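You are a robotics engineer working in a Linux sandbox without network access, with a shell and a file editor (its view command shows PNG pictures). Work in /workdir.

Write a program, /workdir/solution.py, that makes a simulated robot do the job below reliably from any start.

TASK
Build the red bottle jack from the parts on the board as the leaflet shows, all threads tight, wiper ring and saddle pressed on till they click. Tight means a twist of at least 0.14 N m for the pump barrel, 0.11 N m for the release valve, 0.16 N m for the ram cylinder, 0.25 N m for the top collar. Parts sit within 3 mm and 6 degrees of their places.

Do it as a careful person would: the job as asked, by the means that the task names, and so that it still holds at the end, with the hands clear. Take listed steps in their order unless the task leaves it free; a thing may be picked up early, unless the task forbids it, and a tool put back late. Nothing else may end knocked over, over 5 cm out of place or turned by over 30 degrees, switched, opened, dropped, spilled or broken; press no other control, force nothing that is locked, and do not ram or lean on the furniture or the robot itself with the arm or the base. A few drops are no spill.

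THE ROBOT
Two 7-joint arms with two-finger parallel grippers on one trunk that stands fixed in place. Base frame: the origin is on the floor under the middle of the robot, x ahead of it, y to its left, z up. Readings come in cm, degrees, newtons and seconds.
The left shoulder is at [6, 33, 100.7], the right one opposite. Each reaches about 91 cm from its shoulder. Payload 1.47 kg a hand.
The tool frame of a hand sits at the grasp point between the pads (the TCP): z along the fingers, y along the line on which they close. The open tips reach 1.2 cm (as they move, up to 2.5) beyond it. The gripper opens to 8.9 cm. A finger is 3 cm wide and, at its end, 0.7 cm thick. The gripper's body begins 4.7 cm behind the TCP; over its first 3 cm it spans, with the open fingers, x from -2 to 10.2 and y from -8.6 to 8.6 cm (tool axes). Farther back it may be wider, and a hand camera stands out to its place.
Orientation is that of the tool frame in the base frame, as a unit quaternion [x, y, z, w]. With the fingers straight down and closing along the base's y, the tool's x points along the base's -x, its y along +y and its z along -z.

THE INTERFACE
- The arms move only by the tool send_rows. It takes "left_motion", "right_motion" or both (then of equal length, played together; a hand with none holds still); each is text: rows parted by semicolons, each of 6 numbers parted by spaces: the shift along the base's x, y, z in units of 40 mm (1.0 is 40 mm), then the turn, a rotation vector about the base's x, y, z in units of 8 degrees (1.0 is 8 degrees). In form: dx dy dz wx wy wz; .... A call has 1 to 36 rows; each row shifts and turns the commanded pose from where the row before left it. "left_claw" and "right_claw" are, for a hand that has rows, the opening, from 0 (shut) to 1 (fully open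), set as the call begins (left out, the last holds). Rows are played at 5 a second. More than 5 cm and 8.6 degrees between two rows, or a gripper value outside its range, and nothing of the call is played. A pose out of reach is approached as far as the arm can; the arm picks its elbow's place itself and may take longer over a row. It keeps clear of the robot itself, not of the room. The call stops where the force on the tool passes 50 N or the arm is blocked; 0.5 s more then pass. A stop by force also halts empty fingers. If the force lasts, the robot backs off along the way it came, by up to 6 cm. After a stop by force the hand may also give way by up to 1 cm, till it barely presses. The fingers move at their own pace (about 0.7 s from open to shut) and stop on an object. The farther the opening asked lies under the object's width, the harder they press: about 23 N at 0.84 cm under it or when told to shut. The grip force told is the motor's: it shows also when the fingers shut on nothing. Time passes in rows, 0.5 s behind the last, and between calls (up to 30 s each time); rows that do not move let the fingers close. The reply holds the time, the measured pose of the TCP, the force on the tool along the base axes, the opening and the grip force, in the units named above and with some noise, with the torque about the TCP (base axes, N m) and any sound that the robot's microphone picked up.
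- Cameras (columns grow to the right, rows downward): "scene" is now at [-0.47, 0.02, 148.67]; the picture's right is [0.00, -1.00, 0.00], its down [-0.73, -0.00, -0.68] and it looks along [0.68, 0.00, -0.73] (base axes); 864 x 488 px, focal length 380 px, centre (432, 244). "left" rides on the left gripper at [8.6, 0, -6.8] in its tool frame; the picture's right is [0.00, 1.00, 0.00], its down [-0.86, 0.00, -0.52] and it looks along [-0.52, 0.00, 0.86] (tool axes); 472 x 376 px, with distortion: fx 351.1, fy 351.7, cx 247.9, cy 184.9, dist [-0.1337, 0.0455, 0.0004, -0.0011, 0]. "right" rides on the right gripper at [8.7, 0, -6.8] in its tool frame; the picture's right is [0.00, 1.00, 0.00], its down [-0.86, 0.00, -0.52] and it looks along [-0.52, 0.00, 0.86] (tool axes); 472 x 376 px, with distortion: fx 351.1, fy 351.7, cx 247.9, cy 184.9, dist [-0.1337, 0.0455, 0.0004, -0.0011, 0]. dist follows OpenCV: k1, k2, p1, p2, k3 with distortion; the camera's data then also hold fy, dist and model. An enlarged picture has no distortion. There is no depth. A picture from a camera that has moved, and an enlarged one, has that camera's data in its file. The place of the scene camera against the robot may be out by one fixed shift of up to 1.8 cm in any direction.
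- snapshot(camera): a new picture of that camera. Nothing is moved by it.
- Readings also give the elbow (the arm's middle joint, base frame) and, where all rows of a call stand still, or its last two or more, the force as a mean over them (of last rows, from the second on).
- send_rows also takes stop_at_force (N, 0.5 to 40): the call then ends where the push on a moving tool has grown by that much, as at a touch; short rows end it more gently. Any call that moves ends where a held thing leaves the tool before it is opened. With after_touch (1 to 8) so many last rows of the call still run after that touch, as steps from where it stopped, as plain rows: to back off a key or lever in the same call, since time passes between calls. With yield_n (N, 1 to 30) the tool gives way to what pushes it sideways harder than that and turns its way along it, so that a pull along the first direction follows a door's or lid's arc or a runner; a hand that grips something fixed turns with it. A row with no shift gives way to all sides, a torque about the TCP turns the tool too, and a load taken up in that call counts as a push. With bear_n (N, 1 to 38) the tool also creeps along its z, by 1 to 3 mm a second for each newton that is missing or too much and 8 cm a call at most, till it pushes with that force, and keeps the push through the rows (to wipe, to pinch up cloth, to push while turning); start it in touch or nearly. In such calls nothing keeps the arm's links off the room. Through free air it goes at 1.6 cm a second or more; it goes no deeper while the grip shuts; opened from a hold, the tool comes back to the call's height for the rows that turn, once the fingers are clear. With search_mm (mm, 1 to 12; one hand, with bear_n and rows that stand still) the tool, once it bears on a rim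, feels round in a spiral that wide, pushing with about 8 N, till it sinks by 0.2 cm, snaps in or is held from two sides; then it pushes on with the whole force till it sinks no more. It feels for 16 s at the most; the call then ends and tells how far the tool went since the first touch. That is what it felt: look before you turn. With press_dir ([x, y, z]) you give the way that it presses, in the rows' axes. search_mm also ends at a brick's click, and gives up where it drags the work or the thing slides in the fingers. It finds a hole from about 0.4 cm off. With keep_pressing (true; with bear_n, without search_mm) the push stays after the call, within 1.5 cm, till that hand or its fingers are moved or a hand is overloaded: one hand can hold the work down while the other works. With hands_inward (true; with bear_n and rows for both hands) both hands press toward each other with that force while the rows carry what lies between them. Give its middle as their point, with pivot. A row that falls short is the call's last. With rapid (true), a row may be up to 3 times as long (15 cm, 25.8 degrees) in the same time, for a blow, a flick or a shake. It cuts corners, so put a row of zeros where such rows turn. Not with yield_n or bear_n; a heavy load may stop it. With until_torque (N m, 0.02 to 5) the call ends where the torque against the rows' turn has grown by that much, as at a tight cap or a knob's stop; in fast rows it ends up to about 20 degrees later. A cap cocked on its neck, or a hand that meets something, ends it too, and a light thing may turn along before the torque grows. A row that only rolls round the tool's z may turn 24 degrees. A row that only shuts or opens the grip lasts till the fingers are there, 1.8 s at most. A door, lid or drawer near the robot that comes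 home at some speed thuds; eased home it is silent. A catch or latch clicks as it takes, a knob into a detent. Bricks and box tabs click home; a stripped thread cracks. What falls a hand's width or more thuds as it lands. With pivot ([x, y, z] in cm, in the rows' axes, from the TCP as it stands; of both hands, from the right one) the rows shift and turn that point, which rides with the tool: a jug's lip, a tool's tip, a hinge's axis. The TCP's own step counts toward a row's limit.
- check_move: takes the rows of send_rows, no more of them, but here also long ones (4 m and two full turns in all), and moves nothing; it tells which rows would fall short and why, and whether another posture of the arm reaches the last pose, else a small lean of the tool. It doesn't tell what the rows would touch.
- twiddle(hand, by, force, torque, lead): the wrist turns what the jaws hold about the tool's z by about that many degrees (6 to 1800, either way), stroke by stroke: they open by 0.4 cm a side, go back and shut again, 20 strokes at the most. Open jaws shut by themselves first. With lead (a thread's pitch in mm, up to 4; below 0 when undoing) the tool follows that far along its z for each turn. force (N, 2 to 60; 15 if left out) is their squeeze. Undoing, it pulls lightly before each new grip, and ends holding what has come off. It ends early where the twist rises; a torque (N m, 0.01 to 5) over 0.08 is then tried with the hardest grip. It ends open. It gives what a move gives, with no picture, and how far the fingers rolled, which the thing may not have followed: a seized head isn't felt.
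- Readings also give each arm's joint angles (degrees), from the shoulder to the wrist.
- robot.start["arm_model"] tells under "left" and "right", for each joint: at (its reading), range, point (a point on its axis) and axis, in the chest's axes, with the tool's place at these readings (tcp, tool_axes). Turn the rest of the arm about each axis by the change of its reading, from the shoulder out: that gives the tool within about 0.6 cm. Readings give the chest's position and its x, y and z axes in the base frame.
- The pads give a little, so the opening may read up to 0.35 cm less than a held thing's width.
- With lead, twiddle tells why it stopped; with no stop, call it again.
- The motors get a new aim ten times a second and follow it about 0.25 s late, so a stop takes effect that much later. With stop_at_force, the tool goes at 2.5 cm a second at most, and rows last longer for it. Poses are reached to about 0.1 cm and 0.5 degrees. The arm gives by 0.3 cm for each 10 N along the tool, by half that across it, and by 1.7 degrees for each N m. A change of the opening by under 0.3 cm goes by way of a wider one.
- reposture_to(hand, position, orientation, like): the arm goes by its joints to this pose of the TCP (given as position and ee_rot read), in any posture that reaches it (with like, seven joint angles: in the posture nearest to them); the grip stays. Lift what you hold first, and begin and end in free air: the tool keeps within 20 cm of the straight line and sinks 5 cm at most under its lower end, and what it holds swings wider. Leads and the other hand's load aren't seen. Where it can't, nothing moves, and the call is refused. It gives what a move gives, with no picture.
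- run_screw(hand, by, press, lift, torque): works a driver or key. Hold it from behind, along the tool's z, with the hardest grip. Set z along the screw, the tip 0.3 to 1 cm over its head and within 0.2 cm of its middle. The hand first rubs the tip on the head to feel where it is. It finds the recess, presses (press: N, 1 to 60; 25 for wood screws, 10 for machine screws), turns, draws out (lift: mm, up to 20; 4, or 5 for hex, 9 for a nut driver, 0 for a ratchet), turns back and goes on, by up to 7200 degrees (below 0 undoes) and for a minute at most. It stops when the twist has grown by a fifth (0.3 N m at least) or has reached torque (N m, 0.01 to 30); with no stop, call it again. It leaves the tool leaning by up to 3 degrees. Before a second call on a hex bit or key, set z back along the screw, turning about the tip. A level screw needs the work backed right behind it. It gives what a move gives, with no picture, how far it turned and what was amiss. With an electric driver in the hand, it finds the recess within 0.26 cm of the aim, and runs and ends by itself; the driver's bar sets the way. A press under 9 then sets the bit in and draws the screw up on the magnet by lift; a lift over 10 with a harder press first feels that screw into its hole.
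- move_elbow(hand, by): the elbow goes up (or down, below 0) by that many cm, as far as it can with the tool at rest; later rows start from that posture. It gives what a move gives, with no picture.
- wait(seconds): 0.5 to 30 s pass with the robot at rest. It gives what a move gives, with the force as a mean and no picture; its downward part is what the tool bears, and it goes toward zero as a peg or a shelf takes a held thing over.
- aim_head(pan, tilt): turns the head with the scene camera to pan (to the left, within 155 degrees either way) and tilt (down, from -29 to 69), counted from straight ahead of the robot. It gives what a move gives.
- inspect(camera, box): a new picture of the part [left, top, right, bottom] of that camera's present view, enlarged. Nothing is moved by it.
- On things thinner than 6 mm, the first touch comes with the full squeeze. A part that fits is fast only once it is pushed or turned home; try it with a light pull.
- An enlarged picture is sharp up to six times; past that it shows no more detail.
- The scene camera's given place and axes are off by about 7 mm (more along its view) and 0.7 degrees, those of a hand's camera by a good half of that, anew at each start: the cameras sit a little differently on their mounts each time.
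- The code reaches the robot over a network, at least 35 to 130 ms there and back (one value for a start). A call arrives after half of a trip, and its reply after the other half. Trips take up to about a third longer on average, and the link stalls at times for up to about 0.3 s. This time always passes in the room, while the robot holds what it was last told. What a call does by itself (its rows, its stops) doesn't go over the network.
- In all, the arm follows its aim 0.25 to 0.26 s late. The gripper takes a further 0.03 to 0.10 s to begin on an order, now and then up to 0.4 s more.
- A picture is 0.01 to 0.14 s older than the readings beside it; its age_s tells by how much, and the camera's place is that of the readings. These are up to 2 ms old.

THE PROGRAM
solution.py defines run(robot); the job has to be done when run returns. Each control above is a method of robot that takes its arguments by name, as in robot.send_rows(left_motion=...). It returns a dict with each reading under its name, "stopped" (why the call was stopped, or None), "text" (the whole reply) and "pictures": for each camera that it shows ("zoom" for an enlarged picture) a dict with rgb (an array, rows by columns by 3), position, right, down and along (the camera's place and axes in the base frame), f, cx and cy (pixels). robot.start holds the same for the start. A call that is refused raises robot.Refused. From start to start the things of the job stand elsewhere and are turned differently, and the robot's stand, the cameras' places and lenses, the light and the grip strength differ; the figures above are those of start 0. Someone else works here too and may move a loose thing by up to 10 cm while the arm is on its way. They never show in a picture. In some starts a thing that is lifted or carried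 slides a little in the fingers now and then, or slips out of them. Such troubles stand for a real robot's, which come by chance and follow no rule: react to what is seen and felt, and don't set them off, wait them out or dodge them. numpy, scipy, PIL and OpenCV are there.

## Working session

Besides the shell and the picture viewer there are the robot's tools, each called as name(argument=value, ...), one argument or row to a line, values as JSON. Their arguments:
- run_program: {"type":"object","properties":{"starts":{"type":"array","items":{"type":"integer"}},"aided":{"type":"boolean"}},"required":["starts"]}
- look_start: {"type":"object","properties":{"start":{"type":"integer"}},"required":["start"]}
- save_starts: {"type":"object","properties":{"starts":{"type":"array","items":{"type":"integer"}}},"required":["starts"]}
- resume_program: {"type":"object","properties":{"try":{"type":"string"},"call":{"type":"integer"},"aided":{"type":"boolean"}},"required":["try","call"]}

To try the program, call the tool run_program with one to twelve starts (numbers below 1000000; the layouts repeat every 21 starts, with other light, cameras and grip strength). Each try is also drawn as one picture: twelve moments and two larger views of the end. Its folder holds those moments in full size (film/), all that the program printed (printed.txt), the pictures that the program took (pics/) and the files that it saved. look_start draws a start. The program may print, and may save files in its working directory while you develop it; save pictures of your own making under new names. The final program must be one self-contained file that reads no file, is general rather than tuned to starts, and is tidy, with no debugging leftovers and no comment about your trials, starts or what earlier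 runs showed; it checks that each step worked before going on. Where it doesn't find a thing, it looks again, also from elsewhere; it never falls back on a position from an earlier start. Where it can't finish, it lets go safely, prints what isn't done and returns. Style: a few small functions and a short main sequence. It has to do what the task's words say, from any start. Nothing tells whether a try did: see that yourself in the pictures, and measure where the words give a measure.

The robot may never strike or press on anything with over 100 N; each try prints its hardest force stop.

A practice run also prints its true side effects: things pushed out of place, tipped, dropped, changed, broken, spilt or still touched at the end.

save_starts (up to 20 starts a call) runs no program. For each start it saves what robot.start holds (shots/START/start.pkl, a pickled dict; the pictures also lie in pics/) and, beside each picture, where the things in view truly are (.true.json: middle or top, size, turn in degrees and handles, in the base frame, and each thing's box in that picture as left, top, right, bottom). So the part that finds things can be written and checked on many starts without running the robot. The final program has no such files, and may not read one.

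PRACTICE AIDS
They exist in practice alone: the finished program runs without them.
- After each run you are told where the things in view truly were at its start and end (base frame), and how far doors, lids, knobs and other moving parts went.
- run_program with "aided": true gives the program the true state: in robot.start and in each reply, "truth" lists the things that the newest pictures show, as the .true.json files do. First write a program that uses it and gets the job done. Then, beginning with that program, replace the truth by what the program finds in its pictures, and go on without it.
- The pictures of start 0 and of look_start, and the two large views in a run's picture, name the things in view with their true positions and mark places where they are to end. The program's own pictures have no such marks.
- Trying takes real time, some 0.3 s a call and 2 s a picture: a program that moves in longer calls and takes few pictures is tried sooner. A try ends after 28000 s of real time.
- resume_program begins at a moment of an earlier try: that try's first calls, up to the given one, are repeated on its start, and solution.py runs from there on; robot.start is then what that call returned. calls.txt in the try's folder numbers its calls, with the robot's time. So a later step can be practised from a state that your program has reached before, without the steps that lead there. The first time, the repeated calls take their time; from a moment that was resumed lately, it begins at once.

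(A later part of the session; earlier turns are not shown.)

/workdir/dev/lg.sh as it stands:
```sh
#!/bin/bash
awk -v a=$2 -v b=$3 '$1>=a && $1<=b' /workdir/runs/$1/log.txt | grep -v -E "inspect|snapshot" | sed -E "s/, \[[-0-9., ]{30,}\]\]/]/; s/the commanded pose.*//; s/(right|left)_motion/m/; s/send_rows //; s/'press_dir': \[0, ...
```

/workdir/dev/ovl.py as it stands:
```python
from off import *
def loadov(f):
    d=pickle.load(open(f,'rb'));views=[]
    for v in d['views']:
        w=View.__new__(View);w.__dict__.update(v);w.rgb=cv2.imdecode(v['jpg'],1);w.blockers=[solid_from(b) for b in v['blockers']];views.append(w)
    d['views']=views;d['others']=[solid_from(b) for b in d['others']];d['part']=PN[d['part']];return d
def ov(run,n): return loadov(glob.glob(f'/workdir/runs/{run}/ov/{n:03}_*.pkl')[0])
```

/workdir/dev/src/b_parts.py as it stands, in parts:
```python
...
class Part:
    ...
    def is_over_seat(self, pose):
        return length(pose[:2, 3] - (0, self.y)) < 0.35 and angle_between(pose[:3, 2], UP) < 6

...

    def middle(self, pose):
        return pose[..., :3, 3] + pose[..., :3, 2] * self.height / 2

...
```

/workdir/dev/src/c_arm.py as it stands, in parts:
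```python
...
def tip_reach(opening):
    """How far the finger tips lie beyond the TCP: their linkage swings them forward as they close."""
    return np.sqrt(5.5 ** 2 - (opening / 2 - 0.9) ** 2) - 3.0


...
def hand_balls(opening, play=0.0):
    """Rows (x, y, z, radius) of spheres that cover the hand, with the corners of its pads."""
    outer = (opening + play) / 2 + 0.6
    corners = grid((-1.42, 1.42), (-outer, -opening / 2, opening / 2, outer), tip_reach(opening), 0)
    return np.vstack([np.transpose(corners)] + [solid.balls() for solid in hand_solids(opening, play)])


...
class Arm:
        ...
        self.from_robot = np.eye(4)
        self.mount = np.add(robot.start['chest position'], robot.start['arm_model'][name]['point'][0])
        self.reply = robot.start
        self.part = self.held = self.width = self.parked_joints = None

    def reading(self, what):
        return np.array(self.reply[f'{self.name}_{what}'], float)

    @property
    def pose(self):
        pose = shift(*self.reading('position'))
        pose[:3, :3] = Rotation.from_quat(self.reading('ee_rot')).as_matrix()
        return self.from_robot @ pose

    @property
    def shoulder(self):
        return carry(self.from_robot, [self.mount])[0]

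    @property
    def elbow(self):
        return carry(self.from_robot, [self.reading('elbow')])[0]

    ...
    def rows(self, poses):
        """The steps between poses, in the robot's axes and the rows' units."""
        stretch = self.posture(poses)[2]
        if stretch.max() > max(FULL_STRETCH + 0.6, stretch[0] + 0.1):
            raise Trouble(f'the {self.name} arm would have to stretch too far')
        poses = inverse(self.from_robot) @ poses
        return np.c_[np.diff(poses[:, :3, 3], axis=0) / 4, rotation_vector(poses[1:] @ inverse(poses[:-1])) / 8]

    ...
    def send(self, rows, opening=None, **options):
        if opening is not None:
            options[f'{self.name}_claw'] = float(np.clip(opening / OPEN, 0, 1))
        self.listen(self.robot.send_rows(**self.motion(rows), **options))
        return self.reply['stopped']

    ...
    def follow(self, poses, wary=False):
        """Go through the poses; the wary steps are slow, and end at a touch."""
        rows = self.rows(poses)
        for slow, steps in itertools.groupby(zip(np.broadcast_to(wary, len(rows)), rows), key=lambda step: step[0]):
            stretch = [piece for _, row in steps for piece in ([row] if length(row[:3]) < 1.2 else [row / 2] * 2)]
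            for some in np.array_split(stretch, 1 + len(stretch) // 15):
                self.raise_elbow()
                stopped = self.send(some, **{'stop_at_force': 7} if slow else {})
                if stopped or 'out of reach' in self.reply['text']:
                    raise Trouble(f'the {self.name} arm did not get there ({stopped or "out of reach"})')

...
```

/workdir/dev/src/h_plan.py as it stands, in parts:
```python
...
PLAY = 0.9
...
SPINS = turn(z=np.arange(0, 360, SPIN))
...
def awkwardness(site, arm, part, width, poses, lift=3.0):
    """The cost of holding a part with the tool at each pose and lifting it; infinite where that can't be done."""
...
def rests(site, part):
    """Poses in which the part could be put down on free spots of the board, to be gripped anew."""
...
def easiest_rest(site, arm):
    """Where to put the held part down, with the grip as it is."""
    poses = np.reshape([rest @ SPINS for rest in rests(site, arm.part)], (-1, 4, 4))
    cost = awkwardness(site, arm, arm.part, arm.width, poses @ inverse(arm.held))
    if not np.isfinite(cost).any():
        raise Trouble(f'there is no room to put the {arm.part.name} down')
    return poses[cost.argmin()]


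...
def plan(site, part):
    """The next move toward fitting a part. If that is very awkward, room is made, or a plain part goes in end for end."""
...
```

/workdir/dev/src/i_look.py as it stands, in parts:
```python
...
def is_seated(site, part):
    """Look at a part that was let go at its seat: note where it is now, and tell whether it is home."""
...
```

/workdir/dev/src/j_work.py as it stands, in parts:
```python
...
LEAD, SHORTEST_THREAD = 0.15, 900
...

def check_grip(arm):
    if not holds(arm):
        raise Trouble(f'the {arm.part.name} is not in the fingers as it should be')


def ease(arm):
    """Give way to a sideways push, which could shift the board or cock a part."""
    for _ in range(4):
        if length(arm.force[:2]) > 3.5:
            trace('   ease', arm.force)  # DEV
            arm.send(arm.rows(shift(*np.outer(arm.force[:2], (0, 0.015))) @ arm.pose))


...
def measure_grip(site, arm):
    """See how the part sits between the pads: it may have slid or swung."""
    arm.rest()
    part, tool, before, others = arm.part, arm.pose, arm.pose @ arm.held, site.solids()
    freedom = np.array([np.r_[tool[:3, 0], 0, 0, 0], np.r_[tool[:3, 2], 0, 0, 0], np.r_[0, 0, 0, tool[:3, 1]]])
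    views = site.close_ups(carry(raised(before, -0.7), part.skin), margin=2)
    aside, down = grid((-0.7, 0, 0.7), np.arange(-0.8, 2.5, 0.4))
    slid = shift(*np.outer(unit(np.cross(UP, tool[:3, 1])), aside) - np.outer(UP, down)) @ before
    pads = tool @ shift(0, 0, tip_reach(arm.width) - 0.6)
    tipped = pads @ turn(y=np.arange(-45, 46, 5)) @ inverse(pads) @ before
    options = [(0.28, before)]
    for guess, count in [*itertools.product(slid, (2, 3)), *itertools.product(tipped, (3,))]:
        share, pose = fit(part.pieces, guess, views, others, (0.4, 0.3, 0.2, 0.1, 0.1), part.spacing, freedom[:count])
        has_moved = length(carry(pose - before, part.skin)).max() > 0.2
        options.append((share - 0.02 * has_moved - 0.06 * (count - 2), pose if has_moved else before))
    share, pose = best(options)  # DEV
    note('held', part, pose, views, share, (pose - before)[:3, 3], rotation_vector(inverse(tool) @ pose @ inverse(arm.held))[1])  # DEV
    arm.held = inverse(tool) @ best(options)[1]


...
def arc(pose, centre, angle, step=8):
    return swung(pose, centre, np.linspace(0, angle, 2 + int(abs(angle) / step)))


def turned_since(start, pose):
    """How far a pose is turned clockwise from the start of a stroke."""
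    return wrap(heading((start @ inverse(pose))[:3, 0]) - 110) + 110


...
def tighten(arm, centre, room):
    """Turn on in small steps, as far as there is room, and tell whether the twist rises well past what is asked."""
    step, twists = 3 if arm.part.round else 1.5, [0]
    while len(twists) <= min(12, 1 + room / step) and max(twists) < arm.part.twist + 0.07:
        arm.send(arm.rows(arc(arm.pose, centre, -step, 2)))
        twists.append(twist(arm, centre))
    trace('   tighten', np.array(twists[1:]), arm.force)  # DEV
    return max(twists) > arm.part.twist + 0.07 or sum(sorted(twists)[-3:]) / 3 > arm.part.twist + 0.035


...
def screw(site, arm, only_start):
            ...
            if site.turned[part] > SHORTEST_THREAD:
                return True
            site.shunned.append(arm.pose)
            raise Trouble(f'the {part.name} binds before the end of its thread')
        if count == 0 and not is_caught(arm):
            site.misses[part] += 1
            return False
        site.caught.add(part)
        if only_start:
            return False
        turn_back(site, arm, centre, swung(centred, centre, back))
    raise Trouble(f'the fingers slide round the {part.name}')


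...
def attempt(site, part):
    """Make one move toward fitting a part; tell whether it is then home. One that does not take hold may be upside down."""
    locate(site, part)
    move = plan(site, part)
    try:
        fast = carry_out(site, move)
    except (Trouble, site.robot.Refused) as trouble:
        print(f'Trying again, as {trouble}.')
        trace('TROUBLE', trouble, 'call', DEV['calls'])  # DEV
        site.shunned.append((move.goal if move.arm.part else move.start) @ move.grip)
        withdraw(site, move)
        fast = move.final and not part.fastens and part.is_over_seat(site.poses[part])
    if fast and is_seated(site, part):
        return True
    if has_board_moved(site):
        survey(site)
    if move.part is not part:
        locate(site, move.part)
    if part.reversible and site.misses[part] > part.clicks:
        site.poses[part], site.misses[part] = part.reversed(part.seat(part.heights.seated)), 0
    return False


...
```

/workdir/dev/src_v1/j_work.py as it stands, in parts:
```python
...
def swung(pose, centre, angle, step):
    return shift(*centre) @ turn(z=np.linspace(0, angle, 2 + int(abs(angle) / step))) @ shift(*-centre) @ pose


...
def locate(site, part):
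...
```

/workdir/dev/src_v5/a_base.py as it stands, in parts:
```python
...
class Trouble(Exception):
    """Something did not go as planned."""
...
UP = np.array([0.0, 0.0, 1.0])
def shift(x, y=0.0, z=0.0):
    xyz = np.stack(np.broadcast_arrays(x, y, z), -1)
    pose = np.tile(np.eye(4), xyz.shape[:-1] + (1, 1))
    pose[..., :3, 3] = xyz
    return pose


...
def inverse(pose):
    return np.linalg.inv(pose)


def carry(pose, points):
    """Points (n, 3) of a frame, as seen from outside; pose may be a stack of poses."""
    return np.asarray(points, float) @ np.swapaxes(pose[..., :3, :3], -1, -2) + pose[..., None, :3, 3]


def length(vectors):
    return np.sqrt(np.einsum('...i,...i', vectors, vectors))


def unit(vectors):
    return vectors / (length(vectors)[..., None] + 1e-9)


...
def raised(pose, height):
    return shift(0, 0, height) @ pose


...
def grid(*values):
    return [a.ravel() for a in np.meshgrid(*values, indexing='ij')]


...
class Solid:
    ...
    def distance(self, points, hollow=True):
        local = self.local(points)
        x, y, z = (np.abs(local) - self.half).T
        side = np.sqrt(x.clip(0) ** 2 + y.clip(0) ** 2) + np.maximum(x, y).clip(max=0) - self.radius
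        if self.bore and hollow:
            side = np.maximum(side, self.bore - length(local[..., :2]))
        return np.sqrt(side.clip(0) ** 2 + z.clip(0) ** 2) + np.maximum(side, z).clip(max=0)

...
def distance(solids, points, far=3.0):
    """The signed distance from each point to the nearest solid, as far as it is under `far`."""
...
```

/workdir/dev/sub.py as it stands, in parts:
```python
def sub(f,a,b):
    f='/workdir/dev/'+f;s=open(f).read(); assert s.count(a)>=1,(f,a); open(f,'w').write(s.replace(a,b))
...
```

```bash
cd /workdir; dev/lg.sh 033_start211 846 853 200; echo; dev/lg.sh 033_start244 466 477 330; echo; sed -n 58,66p runs/033_start236/trace.txt | cut -c1-150; dev/lg.sh 033_start236 400 600 150 | grep -v '{m: 2r} \|{m: 1r} ' | tail -62
```

```text
851 t1190.2 {m: 1r left_claw: 0.7078651685393259} [[38.75 33.64 118.65] [-0.1 1.0 -1.1] [0.0 0.0 0.0] 6.29] []
852 t1193.4 {m: 2r} [[38.75 33.64 118.65] [-0.2 -0.2 0.3] [-0.02 -0.02 -0.01] 6.29] []
853 t1195.7 {m: 9r stop_at_force: 7} [[38.75 33.65 122.62] [0.0 0.0 -0.1] [0.03 0.02 -0.02] 6.29] []

467 t676.6 {m: 1r right_claw: 0.2876404494382022} [[40.4 -31.69 118.75] [-0.1 0.3 -0.3] [-0.01 -0.01 0.01] 2.56] []
468 t676.6 check_move {m: 12r}  [every row is in reach]
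469 t678.4 {m: 5r} [[44.37 -29.29 109.51] [-0.4 -0.5 -0.4] [0.02 0.0 -0.02] 2.56] []
470 t685.4 {m: 7r stop_at_force: 7} [[50.08 -25.99 95.35] [-0.7 0.0 0.0] [-0.03 -0.02 0.01] 2.56] []
471 t686.2 {m: 1r} [[50.07 -26.01 95.35] [0.0 -0.4 -0.1] [-0.03 -0.02 -0.03] 2.56] []
475 t689.5 {m: 12r stop_at_force: 5} [[50.11 -25.91 92.15] [0.4 -0.5 -0.2] [-0.03 0.04 -0.01] 2.56] ["stopped in row 12 (right hand): the force on the tool changed by as much as was asked; 
476 t690.5 {m: 2r} [[50.07 -25.89 92.22] [0.3 0.4 0.9] [-0.02 -0.02 -0.03] 2.56] []
477 t692.8 {m: 9r stop_at_force: 7} [[50.12 -26.01 96.22] [0.0 -0.6 -0.1] [0.0 0.02 -0.03] 2.56] []

 #25 still slr 1.21 tilt 0.0
release valve left pitch 20.0 w 0.6 13.19 True t 535.2 call 383
 #26 take slr 1.19 [0.01 0.01 0. ] tilt 0.0
 shut 0.67 [0.7 0.2 0.5] 27.4
 #27 held slr 0.68 [0. 0. 0.] -0.0 tilt 0.05
 entered False [0.06 5.12 1.48] [ 1.8 -1.8 0.3]
 lowered [0.07 5.09 1.29] [ 1.5 -2.2 -1.4] 
 stroke 180 128.81 True [-0.08 5.36 1.19] 0.67 [ 2.1 -4.2 -0.1] 
 tighten [-0.01 -0. 0.01 0.01 0. -0. 0.03 0.02 0.01 0.02 0.01 0. ] [ 0.3 -2.7 -0.7]
400 t571.5 {m: 10r stop_at_force: 7} [[56.99 7.25 97.07] [-0.6 -1.0 -0.1] [-0.02 0.0 -0.02] 0.67] []
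405 t575.5 {m: 7r stop_at_force: 4} [[56.96 7.43 94.98] [0.1 0.1 0.6] [-0.05 0.02 -0.02] 0.67] []
406 t576.2 {m: 1r stop_at_force: 6} [[56.97 7.23 95.08] [0.5 0.3 -0.3] [0.0 -0.02 -0.01] 0.67] []
407 t577.0 {m: 1r stop_at_force: 6} [[56.99 7.28 95.09] [0.1 0.3 -0.3] [-0.01 0.01 0.02] 0.67] []
408 t577.8 {m: 1r stop_at_force: 6} [[56.98 7.28 95.08] [0.7 0.5 -0.6] [-0.01 -0.03 -0.03] 0.67] []
409 t579.9 {m: 8r stop_at_force: 3} [[57.01 7.24 94.28] [1.8 -1.8 0.3] [-0.11 -0.02 -0.03] 0.67] []
410 t580.7 {m: 1r stop_at_force: 6} [[57.01 7.21 94.1] [1.5 -2.2 -1.4] [-0.1 0.01 -0.04] 0.67] []
411 t584.8 {m: 23r bear_n: 6 until_torque: 0.11} [[55.36 10.59 93.98] [2.1 -4.2 -0.1] [-0.07 -0.03 0.0] 0.67] [stopped in row 18 (left hand): the torq
484 t653.0 {m: 5r} [[55.86 11.02 93.99] [-0.7 -0.5 -2.8] [0.04 0.04 0.02] 0.67] []
485 t654.6 {m: 5r} [[55.86 11.02 93.99] [-0.1 -1.1 -5.6] [0.05 0.04 0.0] 0.67] []
486 t656.1 {m: 5r} [[55.87 11.01 94.01] [-1.2 0.0 -9.2] [0.12 0.09 0.0] 0.67] []
487 t657.2 {m: 1r stop_at_force: 3} [[55.88 11.02 93.99] [-0.3 -2.1 -6.2] [-0.03 0.02 -0.01] 0.67] ["stopped in row 1 (left hand): the force on the to
488 t659.0 {m: 1r left_claw: 0.17640449438202246} [[55.89 11.02 94.0] [0.5 0.0 -0.2] [0.0 -0.02 -0.05] 1.6] []
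489 t659.8 move_elbow {hand: left by: 25} [[55.88 11.02 93.99] [0.7 0.2 -0.1] [0.02 -0.02 -0.02] 1.6] [left hand out of reach approached as far as the
491 t665.4 {m: 20r} [[56.58 6.69 97.17] [-0.6 -0.3 -1.0] [0.02 0.01 0.06] 1.6] []
492 t666.5 {m: 3r stop_at_force: 6} [[57.13 7.43 97.18] [1.2 0.1 1.1] [-0.02 0.01 -0.02] 1.6] []
493 t667.3 {m: 1r stop_at_force: 6} [[56.86 7.28 97.02] [-0.4 0.4 -0.1] [-0.03 0.04 0.01] 1.6] []
494 t668.0 {m: 1r stop_at_force: 6} [[56.96 7.33 97.13] [-0.3 0.0 -0.7] [-0.03 -0.04 0.01] 1.6] []
495 t670.8 {m: 11r stop_at_force: 6} [[57.02 7.22 94.11] [0.8 -1.8 0.4] [0.0 0.02 0.02] 1.6] []
496 t671.6 {m: 1r stop_at_force: 6} [[56.94 7.36 94.05] [0.4 0.8 0.6] [0.05 -0.02 0.0] 1.6] []
497 t672.5 {m: 1r left_claw: 0.0} [[56.92 7.32 94.02] [1.4 -0.4 0.6] [0.05 -0.01 -0.04] 0.67] []
498 t677.2 {m: 23r bear_n: 6 until_torque: 0.11} [[55.97 10.92 93.93] [-0.2 1.4 1.1] [-0.04 -0.06 -0.02] 0.67] [left hand out of reach approached as f
571 t746.0 {m: 1r left_claw: 0.17640449438202246} [[55.99 11.17 93.88] [0.5 -0.6 -0.3] [0.0 -0.01 0.04] 1.59] []
572 t747.0 move_elbow {hand: left by: 25} [[56.01 11.15 93.88] [0.6 0.1 0.6] [0.04 -0.02 -0.04] 1.59] [left hand out of reach approached as far as the
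574 t748.8 move_elbow {hand: left by: 25} [[56.08 11.64 95.57] [0.6 1.0 0.6] [0.04 0.02 -0.01] 1.59] [left hand out of reach approached as far as the 
576 t754.1 {m: 20r} [[56.72 7.2 96.96] [-0.4 0.1 -0.4] [-0.01 -0.02 0.01] 1.59] []
577 t754.9 {m: 1r stop_at_force: 6} [[57.01 7.32 96.99] [-0.6 -0.7 0.0] [0.02 -0.02 0.0] 1.59] []
578 t757.6 {m: 11r stop_at_force: 6} [[56.97 7.29 94.04] [0.0 -0.6 0.0] [0.04 0.05 0.0] 1.59] []
579 t758.4 {m: 1r stop_at_force: 6} [[56.96 7.32 93.99] [-0.3 -0.4 -0.7] [0.02 -0.02 -0.01] 1.59] []
580 t759.5 {m: 1r left_claw: 0.0} [[56.92 7.27 93.99] [-1.3 -0.5 -0.3] [0.01 0.05 0.02] 0.7] []
581 t764.1 {m: 23r bear_n: 6 until_torque: 0.11} [[56.06 11.22 93.9] [-3.3 3.8 4.2] [0.06 0.07 0.01] 0.7] [left hand out of reach approached as far as
582 t765.5 {m: 1r left_claw: 0.1797752808988764} [[56.06 11.23 93.89] [0.2 0.1 -0.3] [0.0 0.01 0.0] 1.57] []
583 t766.3 move_elbow {hand: left by: 25} [[56.06 11.23 93.89] [0.0 -0.4 -0.7] [-0.02 0.01 0.01] 1.57] [left hand out of reach approached as far as th
585 t771.9 {m: 20r} [[56.95 6.95 96.57] [0.0 -0.7 -0.3] [0.04 0.01 0.01] 1.57] []
586 t772.8 {m: 2r stop_at_force: 6} [[56.94 7.45 96.6] [0.7 -0.3 -0.9] [-0.03 -0.01 -0.03] 1.57] []
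587 t773.6 {m: 1r stop_at_force: 6} [[56.95 7.34 96.59] [-0.6 -0.3 0.2] [-0.02 -0.01 -0.01] 1.57] []
588 t776.0 {m: 9r stop_at_force: 6} [[57.0 7.35 93.79] [0.4 0.1 0.3] [0.05 -0.01 -0.01] 1.57] []
589 t776.7 {m: 1r stop_at_force: 6} [[57.0 7.36 93.89] [-0.5 -0.4 0.3] [0.04 0.02 0.02] 1.57] []
590 t777.5 {m: 1r stop_at_force: 6} [[56.9 7.32 93.98] [1.0 -0.1 -0.2] [0.0 -0.04 0.0] 1.65] []
591 t778.2 {m: 1r stop_at_force: 6} [[56.91 7.31 93.93] [1.1 0.1 0.3] [-0.01 0.01 0.0] 1.58] []
592 t779.4 {m: 1r left_claw: 0.0} [[57.0 7.32 93.93] [3.3 -1.0 0.2] [-0.02 0.01 -0.05] 0.65] []
593 t784.0 {m: 23r bear_n: 6 until_torque: 0.11} [[56.05 11.14 93.84] [-1.2 6.4 5.0] [0.04 0.04 0.09] 0.65] [left hand out of reach approached as far 
594 t785.3 {m: 1r left_claw: 0.17415730337078653} [[56.03 11.13 93.84] [0.7 -0.2 0.8] [0.01 -0.04 0.01] 1.48] []
595 t786.2 move_elbow {hand: left by: 25} [[56.04 11.14 93.84] [1.3 -0.2 -0.6] [0.01 -0.01 -0.05] 1.48] [left hand out of reach approached as far as t
597 t791.7 {m: 20r} [[57.04 7.2 96.47] [0.1 0.2 0.4] [-0.02 0.0 0.0] 1.48] []
598 t792.5 {m: 1r stop_at_force: 6} [[56.96 7.38 96.56] [-0.3 -0.1 -0.3] [0.0 0.0 -0.03] 1.48] []
599 t795.0 {m: 10r stop_at_force: 6} [[57.01 7.17 94.76] [0.6 -0.5 1.0] [-0.01 -0.07 0.0] 1.5] ["stopped in row 10 (left hand): the force on the tool 
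```

```bash
cd /workdir/dev; cat > t.py <<'EOF'
from ovl import *
for run,n,z in (('033_start244',29,91.8-87.4),):
    d=ov(run,n);tool,op,_=d['arms'][1];print(op,tool.round(2));print(d['pose'][:3,3])
    away = unit(UP - tool[2, 1] * tool[:3, 1])
    goal=shift(*away*(z-tool[2,3]))@tool
    tip=tip_reach(op)
    pts=np.transpose(grid(np.linspace(-1.5,1.5,13),[-op/2-.7,-op/2-.35,-op/2,op/2,op/2+.35,op/2+.7],[tip]))
    D=distance(d['others'],carry(goal,pts));print(D.reshape(13,6).round(2).T)
    b=hand_balls(1.66,PLAY);print((distance(d['others'],carry(goal,b[:,:3]))-b[:,3]).min())
    print(carry(goal,pts)[[0,5,-6,-1]].round(2))
EOF
OMP_NUM_THREADS=1 python3 t.py; grep '^475 ' ../runs/033_start244/log.txt; grep -n -B3 -A1 'met something' ../runs/031_start222/trace.txt | cut -c1-150;  grep '^498 \|^599 ' ../runs/033_start236/log.txt
```

```text
2.56 [[  0.49  -0.87  -0.08 -11.92]
 [ -0.85  -0.5    0.15 -30.02]
 [ -0.17  -0.    -0.99   8.01]
 [  0.     0.     0.     1.  ]]
[-12.07 -29.69  -1.35]
[[2.21 2.16 2.12 2.08 2.05 2.04 2.06 2.1  2.16 2.24 2.34 2.45 2.58]
 [2.2  2.16 2.12 2.09 2.08 2.09 2.12 2.18 2.25 2.35 2.46 2.58 2.71]
 [2.2  2.16 2.13 2.11 2.12 2.15 2.2  2.27 2.36 2.46 2.58 2.71 2.85]
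 [2.47 2.51 2.57 2.65 2.76 2.88 3.   3.   3.   3.   3.   3.   2.96]
 [2.62 2.65 2.71 2.79 2.89 3.   3.   3.   3.   3.   3.   3.   2.82]
 [2.8  2.84 2.89 2.97 3.   3.   3.   3.   3.   3.   3.   2.87 2.68]]
-1.4000000000000004
[[-11.15 -27.38   2.21]
 [-14.58 -29.36   2.2 ]
 [ -9.67 -29.94   1.7 ]
 [-13.1  -31.92   1.69]]
475 t689.5 send_rows {'right_motion': '12r', 'stop_at_force': 5} [[50.11, -25.91, 92.15], [0.4, -0.5, -0.2], [-0.03, 0.04, -0.01], 2.56, [-10.6, 2.0, 15.8, 121.9, 9.6, 61.2, 60.3]] ["stopped in row 12 (right hand): the force on the tool changed by as much as was asked; the commanded pose now lies on the row's line, as far along as the tool got"]
64-pump plunger right pitch 90.0 w 1.66 3.59 False t 635.8 call 437
65- #27 take slr 0.91 [-0.04 -0.13 0. ] tilt 84.67
66- touched [0.03 0.07 0.88] [-0.3 0. -0.3]
67:TROUBLE the fingers met something beside the pump plunger call 447
68- board check 0.66 [0.02 0.01] 0.05
498 t677.2 send_rows {'left_motion': '23r', 'bear_n': 6, 'press_dir': [0, 0, -1], 'until_torque': 0.11} [[55.97, 10.92, 93.93], [-0.2, 1.4, 1.1], [-0.04, -0.06, -0.02], 0.67, [-50.6, 80.3, 105.0, 113.7, -77.2, 80.0, -175.4]] ['left hand out of reach, approached as far as the arm can: row 20 (row 20: joint 7 at its end (1 is at the shoulder); short by 0.2 cm and 6.0 degrees)', 'stopped in row 21 (left hand): the torque grew by the amount asked; the commanded pose is now the measured one']
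599 t795.0 send_rows {'left_motion': '10r', 'stop_at_force': 6} [[57.01, 7.17, 94.76], [0.6, -0.5, 1.0], [-0.01, -0.07, 0.0], 1.5, [-10.8, 65.3, 90.7, 74.7, -75.3, 114.8, -27.6]] ["stopped in row 10 (left hand): the force on the tool changed by as much as was asked; the commanded pose now lies on the row's line, as far along as the tool got"]
```

```bash
cd /workdir; for f in runs/0{28,30,31,32,33}_*/log.txt; do n=$(grep until_torque $f | grep -c 'out of reach'); m=$(grep -c move_elbow $f); k=$(grep move_elbow $f | grep -c 'out of reach'); o=$(grep send_rows $f | grep -v until_torque | grep -c 'out of reach'); echo -n "${f:5:12}:$n/$o/$k/$m  "; done; echo; grep '^489 \|^572 \|^574 ' runs/033_start236/log.txt | cut -c1-600; grep "^38[3-9] \|^39. \|^400 \|^411 " runs/033_start236/log.txt | grep send_rows | sed 's/send_rows.*\], [0-9.]*, \[/ [/' | cut -c1-100
```

```text
028_start35/:0/0/13/13  028_start44/:0/0/14/14  028_start50/:0/0/10/10  028_start52/:0/0/8/8  028_start53/:0/0/6/6  028_start58/:0/0/10/10  028_start60/:0/0/0/0  030_start45/:0/0/4/4  030_start47/:0/0/28/28  030_start48/:0/0/11/11  030_start55/:0/0/22/22  030_start59/:0/0/11/11  030_start60/:0/0/44/44  030_start71/:0/0/11/11  031_start213:0/0/8/8  031_start214:0/0/7/7  031_start217:0/0/7/7  031_start219:0/0/7/7  031_start222:0/0/16/16  031_start229:0/0/5/5  031_start230:0/0/4/4  032_start210:0/0/10/10  032_start211:0/0/32/32  032_start225:0/0/11/11  032_start226:0/0/11/11  032_start228:0/0/9/9  032_start234:0/0/12/12  032_start240:0/0/2/2  033_start211:0/0/7/7  033_start228:0/0/43/43  033_start231:0/0/15/15  033_start233:0/0/20/20  033_start236:3/0/25/25  033_start237:0/0/8/8  033_start239:0/2/21/21  033_start241:0/0/12/12  033_start242:0/0/8/8  033_start244:0/0/18/18  033_start245:0/0/9/9  
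489 t659.8 move_elbow {'hand': 'left', 'by': 25} [[55.88, 11.02, 93.99], [0.7, 0.2, -0.1], [0.02, -0.02, -0.02], 1.6, [-54.6, 65.2, 97.8, 115.5, -66.4, 66.1, -175.4]] ['left hand out of reach, approached as far as the arm can: row 1']
572 t747.0 move_elbow {'hand': 'left', 'by': 25} [[56.01, 11.15, 93.88], [0.6, 0.1, 0.6], [0.04, -0.02, -0.04], 1.59, [-47.9, 87.5, 109.1, 112.1, -81.4, 87.8, -175.4]] ['left hand out of reach, approached as far as the arm can: row 1']
574 t748.8 move_elbow {'hand': 'left', 'by': 25} [[56.08, 11.64, 95.57], [0.6, 1.0, 0.6], [0.04, 0.02, -0.01], 1.59, [-45.7, 91.6, 114.3, 110.8, -83.8, 94.3, -175.4]] ['left hand out of reach, approached as far as the arm can: row 1']
384 t540.2  [-16.9, -42.2, -11.4, 121.5, 22.0, 94.7, 102.4]] []
386 t542.1  [-10.6, -35.0, 0.2, 132.6, 24.7, 77.8, 95.6]] []
387 t550.9  [-1.7, -6.0, 12.1, 127.7, 25.4, 57.1, 86.5]] []
388 t551.6  [-1.7, -6.0, 12.1, 127.7, 25.4, 57.0, 86.5]] []
392 t552.7  [-1.6, -5.4, 12.3, 127.1, 24.7, 57.1, 86.6]] []
393 t555.0  [-1.5, -3.5, 12.3, 129.7, 26.2, 53.0, 84.3]] []
394 t556.4  [-1.5, -3.6, 12.2, 129.8, 26.2, 53.0, 84.2]] []
395 t558.2  [-1.6, -5.5, 12.0, 127.5, 25.4, 57.0, 85.9]] []
397 t559.9  [-2.5, -9.7, 10.6, 111.2, 22.4, 76.7, 92.5]] []
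398 t562.6  [4.8, 2.1, 15.9, 96.5, 3.9, 79.7, 40.4]] []
399 t565.3  [12.0, 19.5, 23.0, 74.4, -16.6, 93.3, -15.1]] []
400 t571.5  [15.4, 31.4, 26.1, 76.0, -28.6, 89.1, -47.1]] []
411 t584.8  [-56.7, 28.7, 85.3, 122.4, -38.0, 39.8, -170.3]] ['stopped in row 18 (left hand): the to
```

```bash
cd /workdir/dev; cp -r src src_v6; cat > t.py <<'EOF'
from sub import *
sub('src/j_work.py','''    locate(site, part)
    move = plan(site, part)
''','''    locate(site, part)
    if part.has_dropped_in(site.poses[part]):
        return is_seated(site, part)
    move = plan(site, part)
''')
sub('src/b_parts.py','''    def middle(self, pose):''','''    def has_dropped_in(self, pose):
        """Whether the part is so far in that nothing is left to do."""
        return not self.fastens and self.is_over_seat(pose) and pose[2, 3] < self.heights.seated + 0.2

    def middle(self, pose):''')
sub('src/j_work.py','''        options.append((share - 0.02 * has_moved - 0.06 * (count - 2), pose if has_moved else before))
''','''        slide = (pose @ inverse(before) @ pads - pads)[:3, 3]
        oddness = 0.02 * has_moved + 0.06 * (count - 2) + 0.12 * length(slide.clip([-np.inf, -np.inf, 0]))
        options.append((share - oddness, pose if has_moved else before))
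''')
sub('src/j_work.py','''"""See how the part sits between the pads: it may have slid or swung."""''','''"""See how the part sits between the pads: it may have slid, most likely downward, or swung."""''')
sub('src/h_plan.py','''    poses = np.reshape([rest @ SPINS for rest in rests(site, arm.part)], (-1, 4, 4))
    cost = awkwardness(site, arm, arm.part, arm.width, poses @ inverse(arm.held))
    if not np.isfinite(cost).any():
        raise Trouble(f'there is no room to put the {arm.part.name} down')
    return poses[cost.argmin()]
''','''    spots = np.reshape([rest @ SPINS for rest in rests(site, arm.part)], (-1, 4, 4))
    for poses in (spots, raised(spots, 0.6)):
        cost = awkwardness(site, arm, arm.part, arm.width, poses @ inverse(arm.held))
        if np.isfinite(cost).any():
            return poses[cost.argmin()]
    raise Trouble(f'there is no room to put the {arm.part.name} down')
''')
sub('src/c_arm.py','''    @property
    def foot(self):''','''    @property
    def fell_short(self):
        return 'out of reach' in self.reply['text']

    @property
    def foot(self):''')
sub('src/c_arm.py','''if stopped or 'out of reach' in self.reply['text']:''','''if stopped or self.fell_short:''')
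sub('src/j_work.py','''        check_grip(arm)
        if stopped and (tighten(arm, centre, stroke - gained) or stalls > 1):
            if site.turned[part] > SHORTEST_THREAD:
                return True
            site.shunned.append(arm.pose)
            raise Trouble(f'the {part.name} binds before the end of its thread')
''','''        check_grip(arm)
        if arm.fell_short:
            site.shunned.append(arm.pose)
            raise Trouble(f'the {arm.name} wrist is at its limit')
        if stopped and (tighten(arm, centre, stroke - gained) or stalls > 1):
            if site.turned[part] > SHORTEST_THREAD:
                return True
            site.shunned.append(arm.pose)
            raise Trouble(f'the {part.name} binds before the end of its thread')
''')
sub('src/j_work.py','''        if only_start:
            return False
''','''        if only_start or (not part.round and turned_since(before, arm.pose) < stroke - 15):
            return False
''')
sub('src/j_work.py','''        arm.send(arm.rows(arc(arm.pose, centre, -step, 2)))
''','''        arm.send(arm.rows(arc(arm.pose, centre, -step, 2)))
        ease(arm)
''')
EOF
python3 t.py; grep -h -B2 -A2 ' ease ' ../runs/033_*/trace.txt | cut -c1-110 | head -60; grep -h 'tighten' ../runs/03[0-3]_*/trace.txt | awk -F'] ' '{print $2}' | tr -d '[]' | awk '{f=sqrt($1*$1+$2*$2); if (f>3.5) printf "%.1f ", f; n++} END {print "of", n}'; grep -h -A12 '^release valve' ../runs/03[0-3]_*/trace.txt | grep -c tighten; sort -n -k2 /tmp/mem.log | head -3
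```

```text
 stroke 150 1049.17 False [-0.01 0.04 12.27] 5.52 [ 0.8 -0.1 7.2] 
 stroke 150 1199.01 False [ 0. 0.05 12.07] 5.6 [-0.5 -1.4 6.6] 
 ease [-3.1 -1.7 0.5]
 stroke 150 1349.09 False [ 0.03 -0.01 12.04] 5.53 [-0.9 0.9 6. ] 
 stroke 150 1482.95 True [ 0.02 0.02 11.86] 5.52 [1.8 1.4 1. ] 
--
 entered False [ 0.06 0.05 14.76] [ 0.35 -0.64 -0.4 ]
 lowered [-0. -0.08 12.82] [ 4.52 -3.54 -3. ] 
 ease [ 4.52 -3.54 -3. ]
 stroke 210 209.88 False [ 0.05 0.05 12.73] 5.59 [ 0.28 -0. 2.8 ] 
 pull True 0.01 [ 0.14 0.28 -6.1 ] 3
--
 entered True [ 0.07 -5.25 7.11] [ 3.6 -0. -2.7]
 lowered [ 0.06 -5.21 5.73] [ 3.6 -0.9 0.7] 
 ease [ 3.6 -0.9 0.7]
 #24 seated slr 1.24 [0.02 0.01 0.01] tilt 0.0
STATE 3 call 380 t 535.2 cpu 75s rss 431MB
--
 searched [ 0.14 -5.21 3.16] [4.7 1.51 3.4 ] ['the right tool went since the first touch: [0.06, 0.07, -0.06]'
 lowered [ 0.14 -5.21 3.16] [4.7 1.51 3.4 ] 
 ease [4.7 1.51 3.4 ]
 stroke 120 119.9 False [ 0.02 -5.21 3.12] 2.01 [3.3 2.4 4.2] 
 pull True -0.03 [ 6.8 3.11 -6. ] 10
--
 entered False [-0. -0.06 14.78] [ 0.1 0.1 -2.3]
 lowered [ 0.02 -0.08 12.83] [-2.5 -3.1 1.7] 
 ease [-2.5 -3.1 1.7]
 stroke 120 119.5 False [ 0.01 -0.04 12.78] 5.53 [ 1.8 -2. 4.7] 
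 pull True 0.01 [ 3.9 -1.3 -6.1] 9
--
 #84 still slr 1.23 tilt 0.0
top collar right pitch -0.0 w 5.6 3.97 True t 1915.9 call 1303
 ease [ 4.1 1.51 -0.2 ]
 shut 5.62 [ 1.6 0.8 -1. ] 28.3
 pull True 0.0 [ 0. -0.2 -8.2] 3
 stroke 210 419.97 False [ 0.07 -0.03 12.6 ] 5.62 [-1.5 -1.7 6.6] 
 pull True 0.01 [ 3.4 0.71 -6.4 ] 14
 ease [4.1 0.71 0. ]
 stroke 210 630.2 False [ 0.02 -0. 12.43] 5.51 [-1. -0.7 5.9] 
 stroke 210 840.68 False [ 0.03 0. 12.36] 5.6 [-2.6 -1.9 7.1] 
--
 searched [ 0.01 -5.15 3.24] [4.29 4.81 1.6 ] ['the right tool went since the first touch: [-0.03, -0.02, -0.0
 lowered [ 0.01 -5.15 3.24] [4.29 4.81 1.6 ] 
 ease [4.29 4.81 1.6 ]
 stroke 135 134.81 False [ 0.04 -5.14 3.16] 2.01 [-1.9 2.9 4.6] 
 pull True 0.04 [-0.4 3.1 -6.2] 9
--
 stroke 135 928.95 False [-0.01 0.05 12.31] 5.6 [0.9 1.1 6.8] 
 stroke 135 1063.85 False [-0. 0.06 12.21] 5.54 [-1. 0.4 6.1] 
 ease [ 3.7 1.7 -0.9]
 stroke 135 1198.42 False [ 0.03 0.05 12.21] 5.57 [-0.7 -1. 6.1] 
 stroke 135 1333.05 False [ 0. 0.03 12.18] 5.62 [0.6 0.4 7.4] 
 stroke 135 1467.51 True [-0. 0.09 12.11] 5.52 [-0.7 -0.2 2.4] 
 tighten [0.24] [ 0. -1.3 0.2]
 ease [3.4 0.9 1.1]
 stroke 135 1470.87 True [ 0.04 -0.01 12.16] 5.5 [-1.9 1.4 1.5] 
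 tighten [0.35] [ 1.8 -0.1 0.5]
--
 entered False [ 0.07 -0.03 14.78] [-0.9 0.2 -2.3]
 lowered [ 0.03 0.04 12.77] [ 4.7 -1.1 -1.3] 
3.6 3.7 3.5 12.5 13.7 13.5 11.8 10.0 13.4 12.5 3.7 5.2 3.5 8.3 10.1 8.7 4.2 4.1 3.7 5.3 11.8 3.8 4.0 of 154
4sort: cannot read: /tmp/mem.log: No such file or directory
```

```bash
cd /workdir/runs; grep 'tighten' 03[0-3]_*/trace.txt | python3 -c "
import sys,re
for l in sys.stdin:
    f=[float(x) for x in re.findall(r'\[(.*?)\]',l)[-1].split()]
    if (f[0]**2+f[1]**2)**.5>5: print(l[:13],l[24:].strip()[:140])
"; cat ../dev/memwatch.sh; cat ../dev/build.sh; free -m; df -h /workdir | tail -1
```

```text
032_start211/ tighten [ 0.13 0.12 0.11 0.11 0.08 0.02 0.04 0.07 0.1 0.13 -0.02 0.01] [ 6.01 -10.99 1.8 ]
032_start211/ tighten [0.13 0.16 0.05 0.13 0.03 0.02 0.08 0.1 0.12 0.16 0.04 0.01] [ 6.71 -11.89 3.3 ]
032_start211/ tighten [0.12 0.02 0.15 0.08 0.02 0.03 0.05 0.12 0.15 0.14 0.02 0.02] [ 7.41 -11.29 3.1 ]
032_start211/ tighten [0.17 0.15 0.12 0.08 0.11 0.04 0.07 0.08 0.12 0.13 0.01 0.02] [ 7.63 -8.97 2.8 ]
032_start211/ tighten [-0.06 -0.05 -0.01 0.01 0.04 0.08 -0.02 0.01 0.01 0.03 0.02 -0. ] [ 5.83 -8.08 0.9 ]
032_start211/ tighten [0.18 0.14 0.13 0.09 0.01 0.03 0.05 0.09 0.12 0.15 0.01 0.02] [ 8.65 -10.26 1.3 ]
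032_start211/ tighten [0.11 0.13 0.07 0.01 0.02 0.04 0.08 0.11 0.12 0.03 0.01 0.04] [ 8.75 -8.95 1.1 ]
032_start211/ tighten [ 0.04 -0.03 -0. -0. 0.06 0.06 0.09 0.01 0.01 0.01] [2.47 4.62 1.5 ]
032_start211/ tighten [ 0.15 0.13 0.16 0.14 0.1 -0.01 0.02 0.03 0.06 0.08 0.1 -0.01] [-0.36 -8.31 1.2 ]
032_start211/ tighten [ 0.1 0.1 0.13 -0.04 -0.02 0.02 0.03 0.05 0.08 -0.02 -0. -0.01] [ -0.74 -10.11 0.3 ]
032_start211/ tighten [ 0.06 0.11 0.07 0.06 -0.05 0.01 0.01 0.06 -0.04 -0.03 -0.02 0. ] [-0.28 -8.7 -0.5 ]
033_start231/ tighten [0.14 0.21] [-5.1 1.29 1.8 ]
033_start236/ tighten [ 0. 0.02 0.01 0. 0.01 0.01 -0.01 -0.02 0. -0.01 -0.02 -0.01] [ -0.61 -11.8 13.2 ]
#!/bin/bash
for i in $(seq 1 1500); do echo $(date +%T) $(free -m | awk '/Mem/{print $7}'); sleep 4; done > /tmp/mem.log
#!/bin/bash
# build.sh final | dev | <main file> [python settings]
cd /workdir/dev
if [ "$1" = final ]; then cat src/*.py | grep -v '# DEV$' > ../solution.py
elif [ "$1" = dev ]; then cat src/*.py > ../solution.py
else (cat src/*.py; echo "STATE,FIRST,LAST=None,0,11"; echo "$2"; cat $1) > ../solution.py; fi
python -c "import ast;ast.parse(open('/workdir/solution.py').read())"; wc -l ../solution.py
               total        used        free      shared  buff/cache   available
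Mem:            3984         419        3068          13         783        3564
Swap:              0           0           0
/dev/vda        252G   12G   71G  14% /
```

```bash
cd /workdir/dev; ./build.sh dev; cat > t.py <<'EOF'
from ovl import *
import types
for run,n in (('033_start233',19),('033_start239',79),('033_start228',62),('032_start234',42),('033_start244',60),('032_start210',48),('032_start211',93),('031_start229',44)):
    d=ov(run,n);part=d['part'];tool,opening,held=[a for a in d['arms'] if a[2] is not None][0]
    arm=types.SimpleNamespace(rest=lambda:0,part=part,pose=tool,held=held,width=part.width)
    site=types.SimpleNamespace(solids=lambda:d['others'],close_ups=lambda *a,**k:d['views'])
    note=lambda tag,part,pose,views,*m:print(run,n,part.name,np.round(m[0],2),m[1].round(2),round(m[2],1))
    measure_grip(site,arm)
EOF
OMP_NUM_THREADS=1 python3 t.py; (nohup ./memwatch.sh >/dev/null 2>&1 &)
```

```text
1873 ../solution.py
 #1 held slr 0.48 [0. 0. 0.] 0.0 tilt 0.17
 #2 held slr 0.61 [ 0.02 0.01 -2.56] 0.0 tilt 0.17
 #3 held slr 0.57 [-0.01 -0.34 -0.12] 0.0 tilt 0.16
 #4 held slr 0.6 [-1.45 5.82 2.4 ] 42.86 tilt 42.75
 #5 held slr 0.54 [-0. -0.18 0.22] -13.61 tilt 12.86
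 #6 held slr 0.55 [0. 0. 0.] 0.0 tilt 0.86
 #7 held slr 0.55 [-0.2 -0.21 0.39] -0.0 tilt 0.07
 #8 held slr 0.71 [0.03 0.51 0.04] 7.45 tilt 7.58
```

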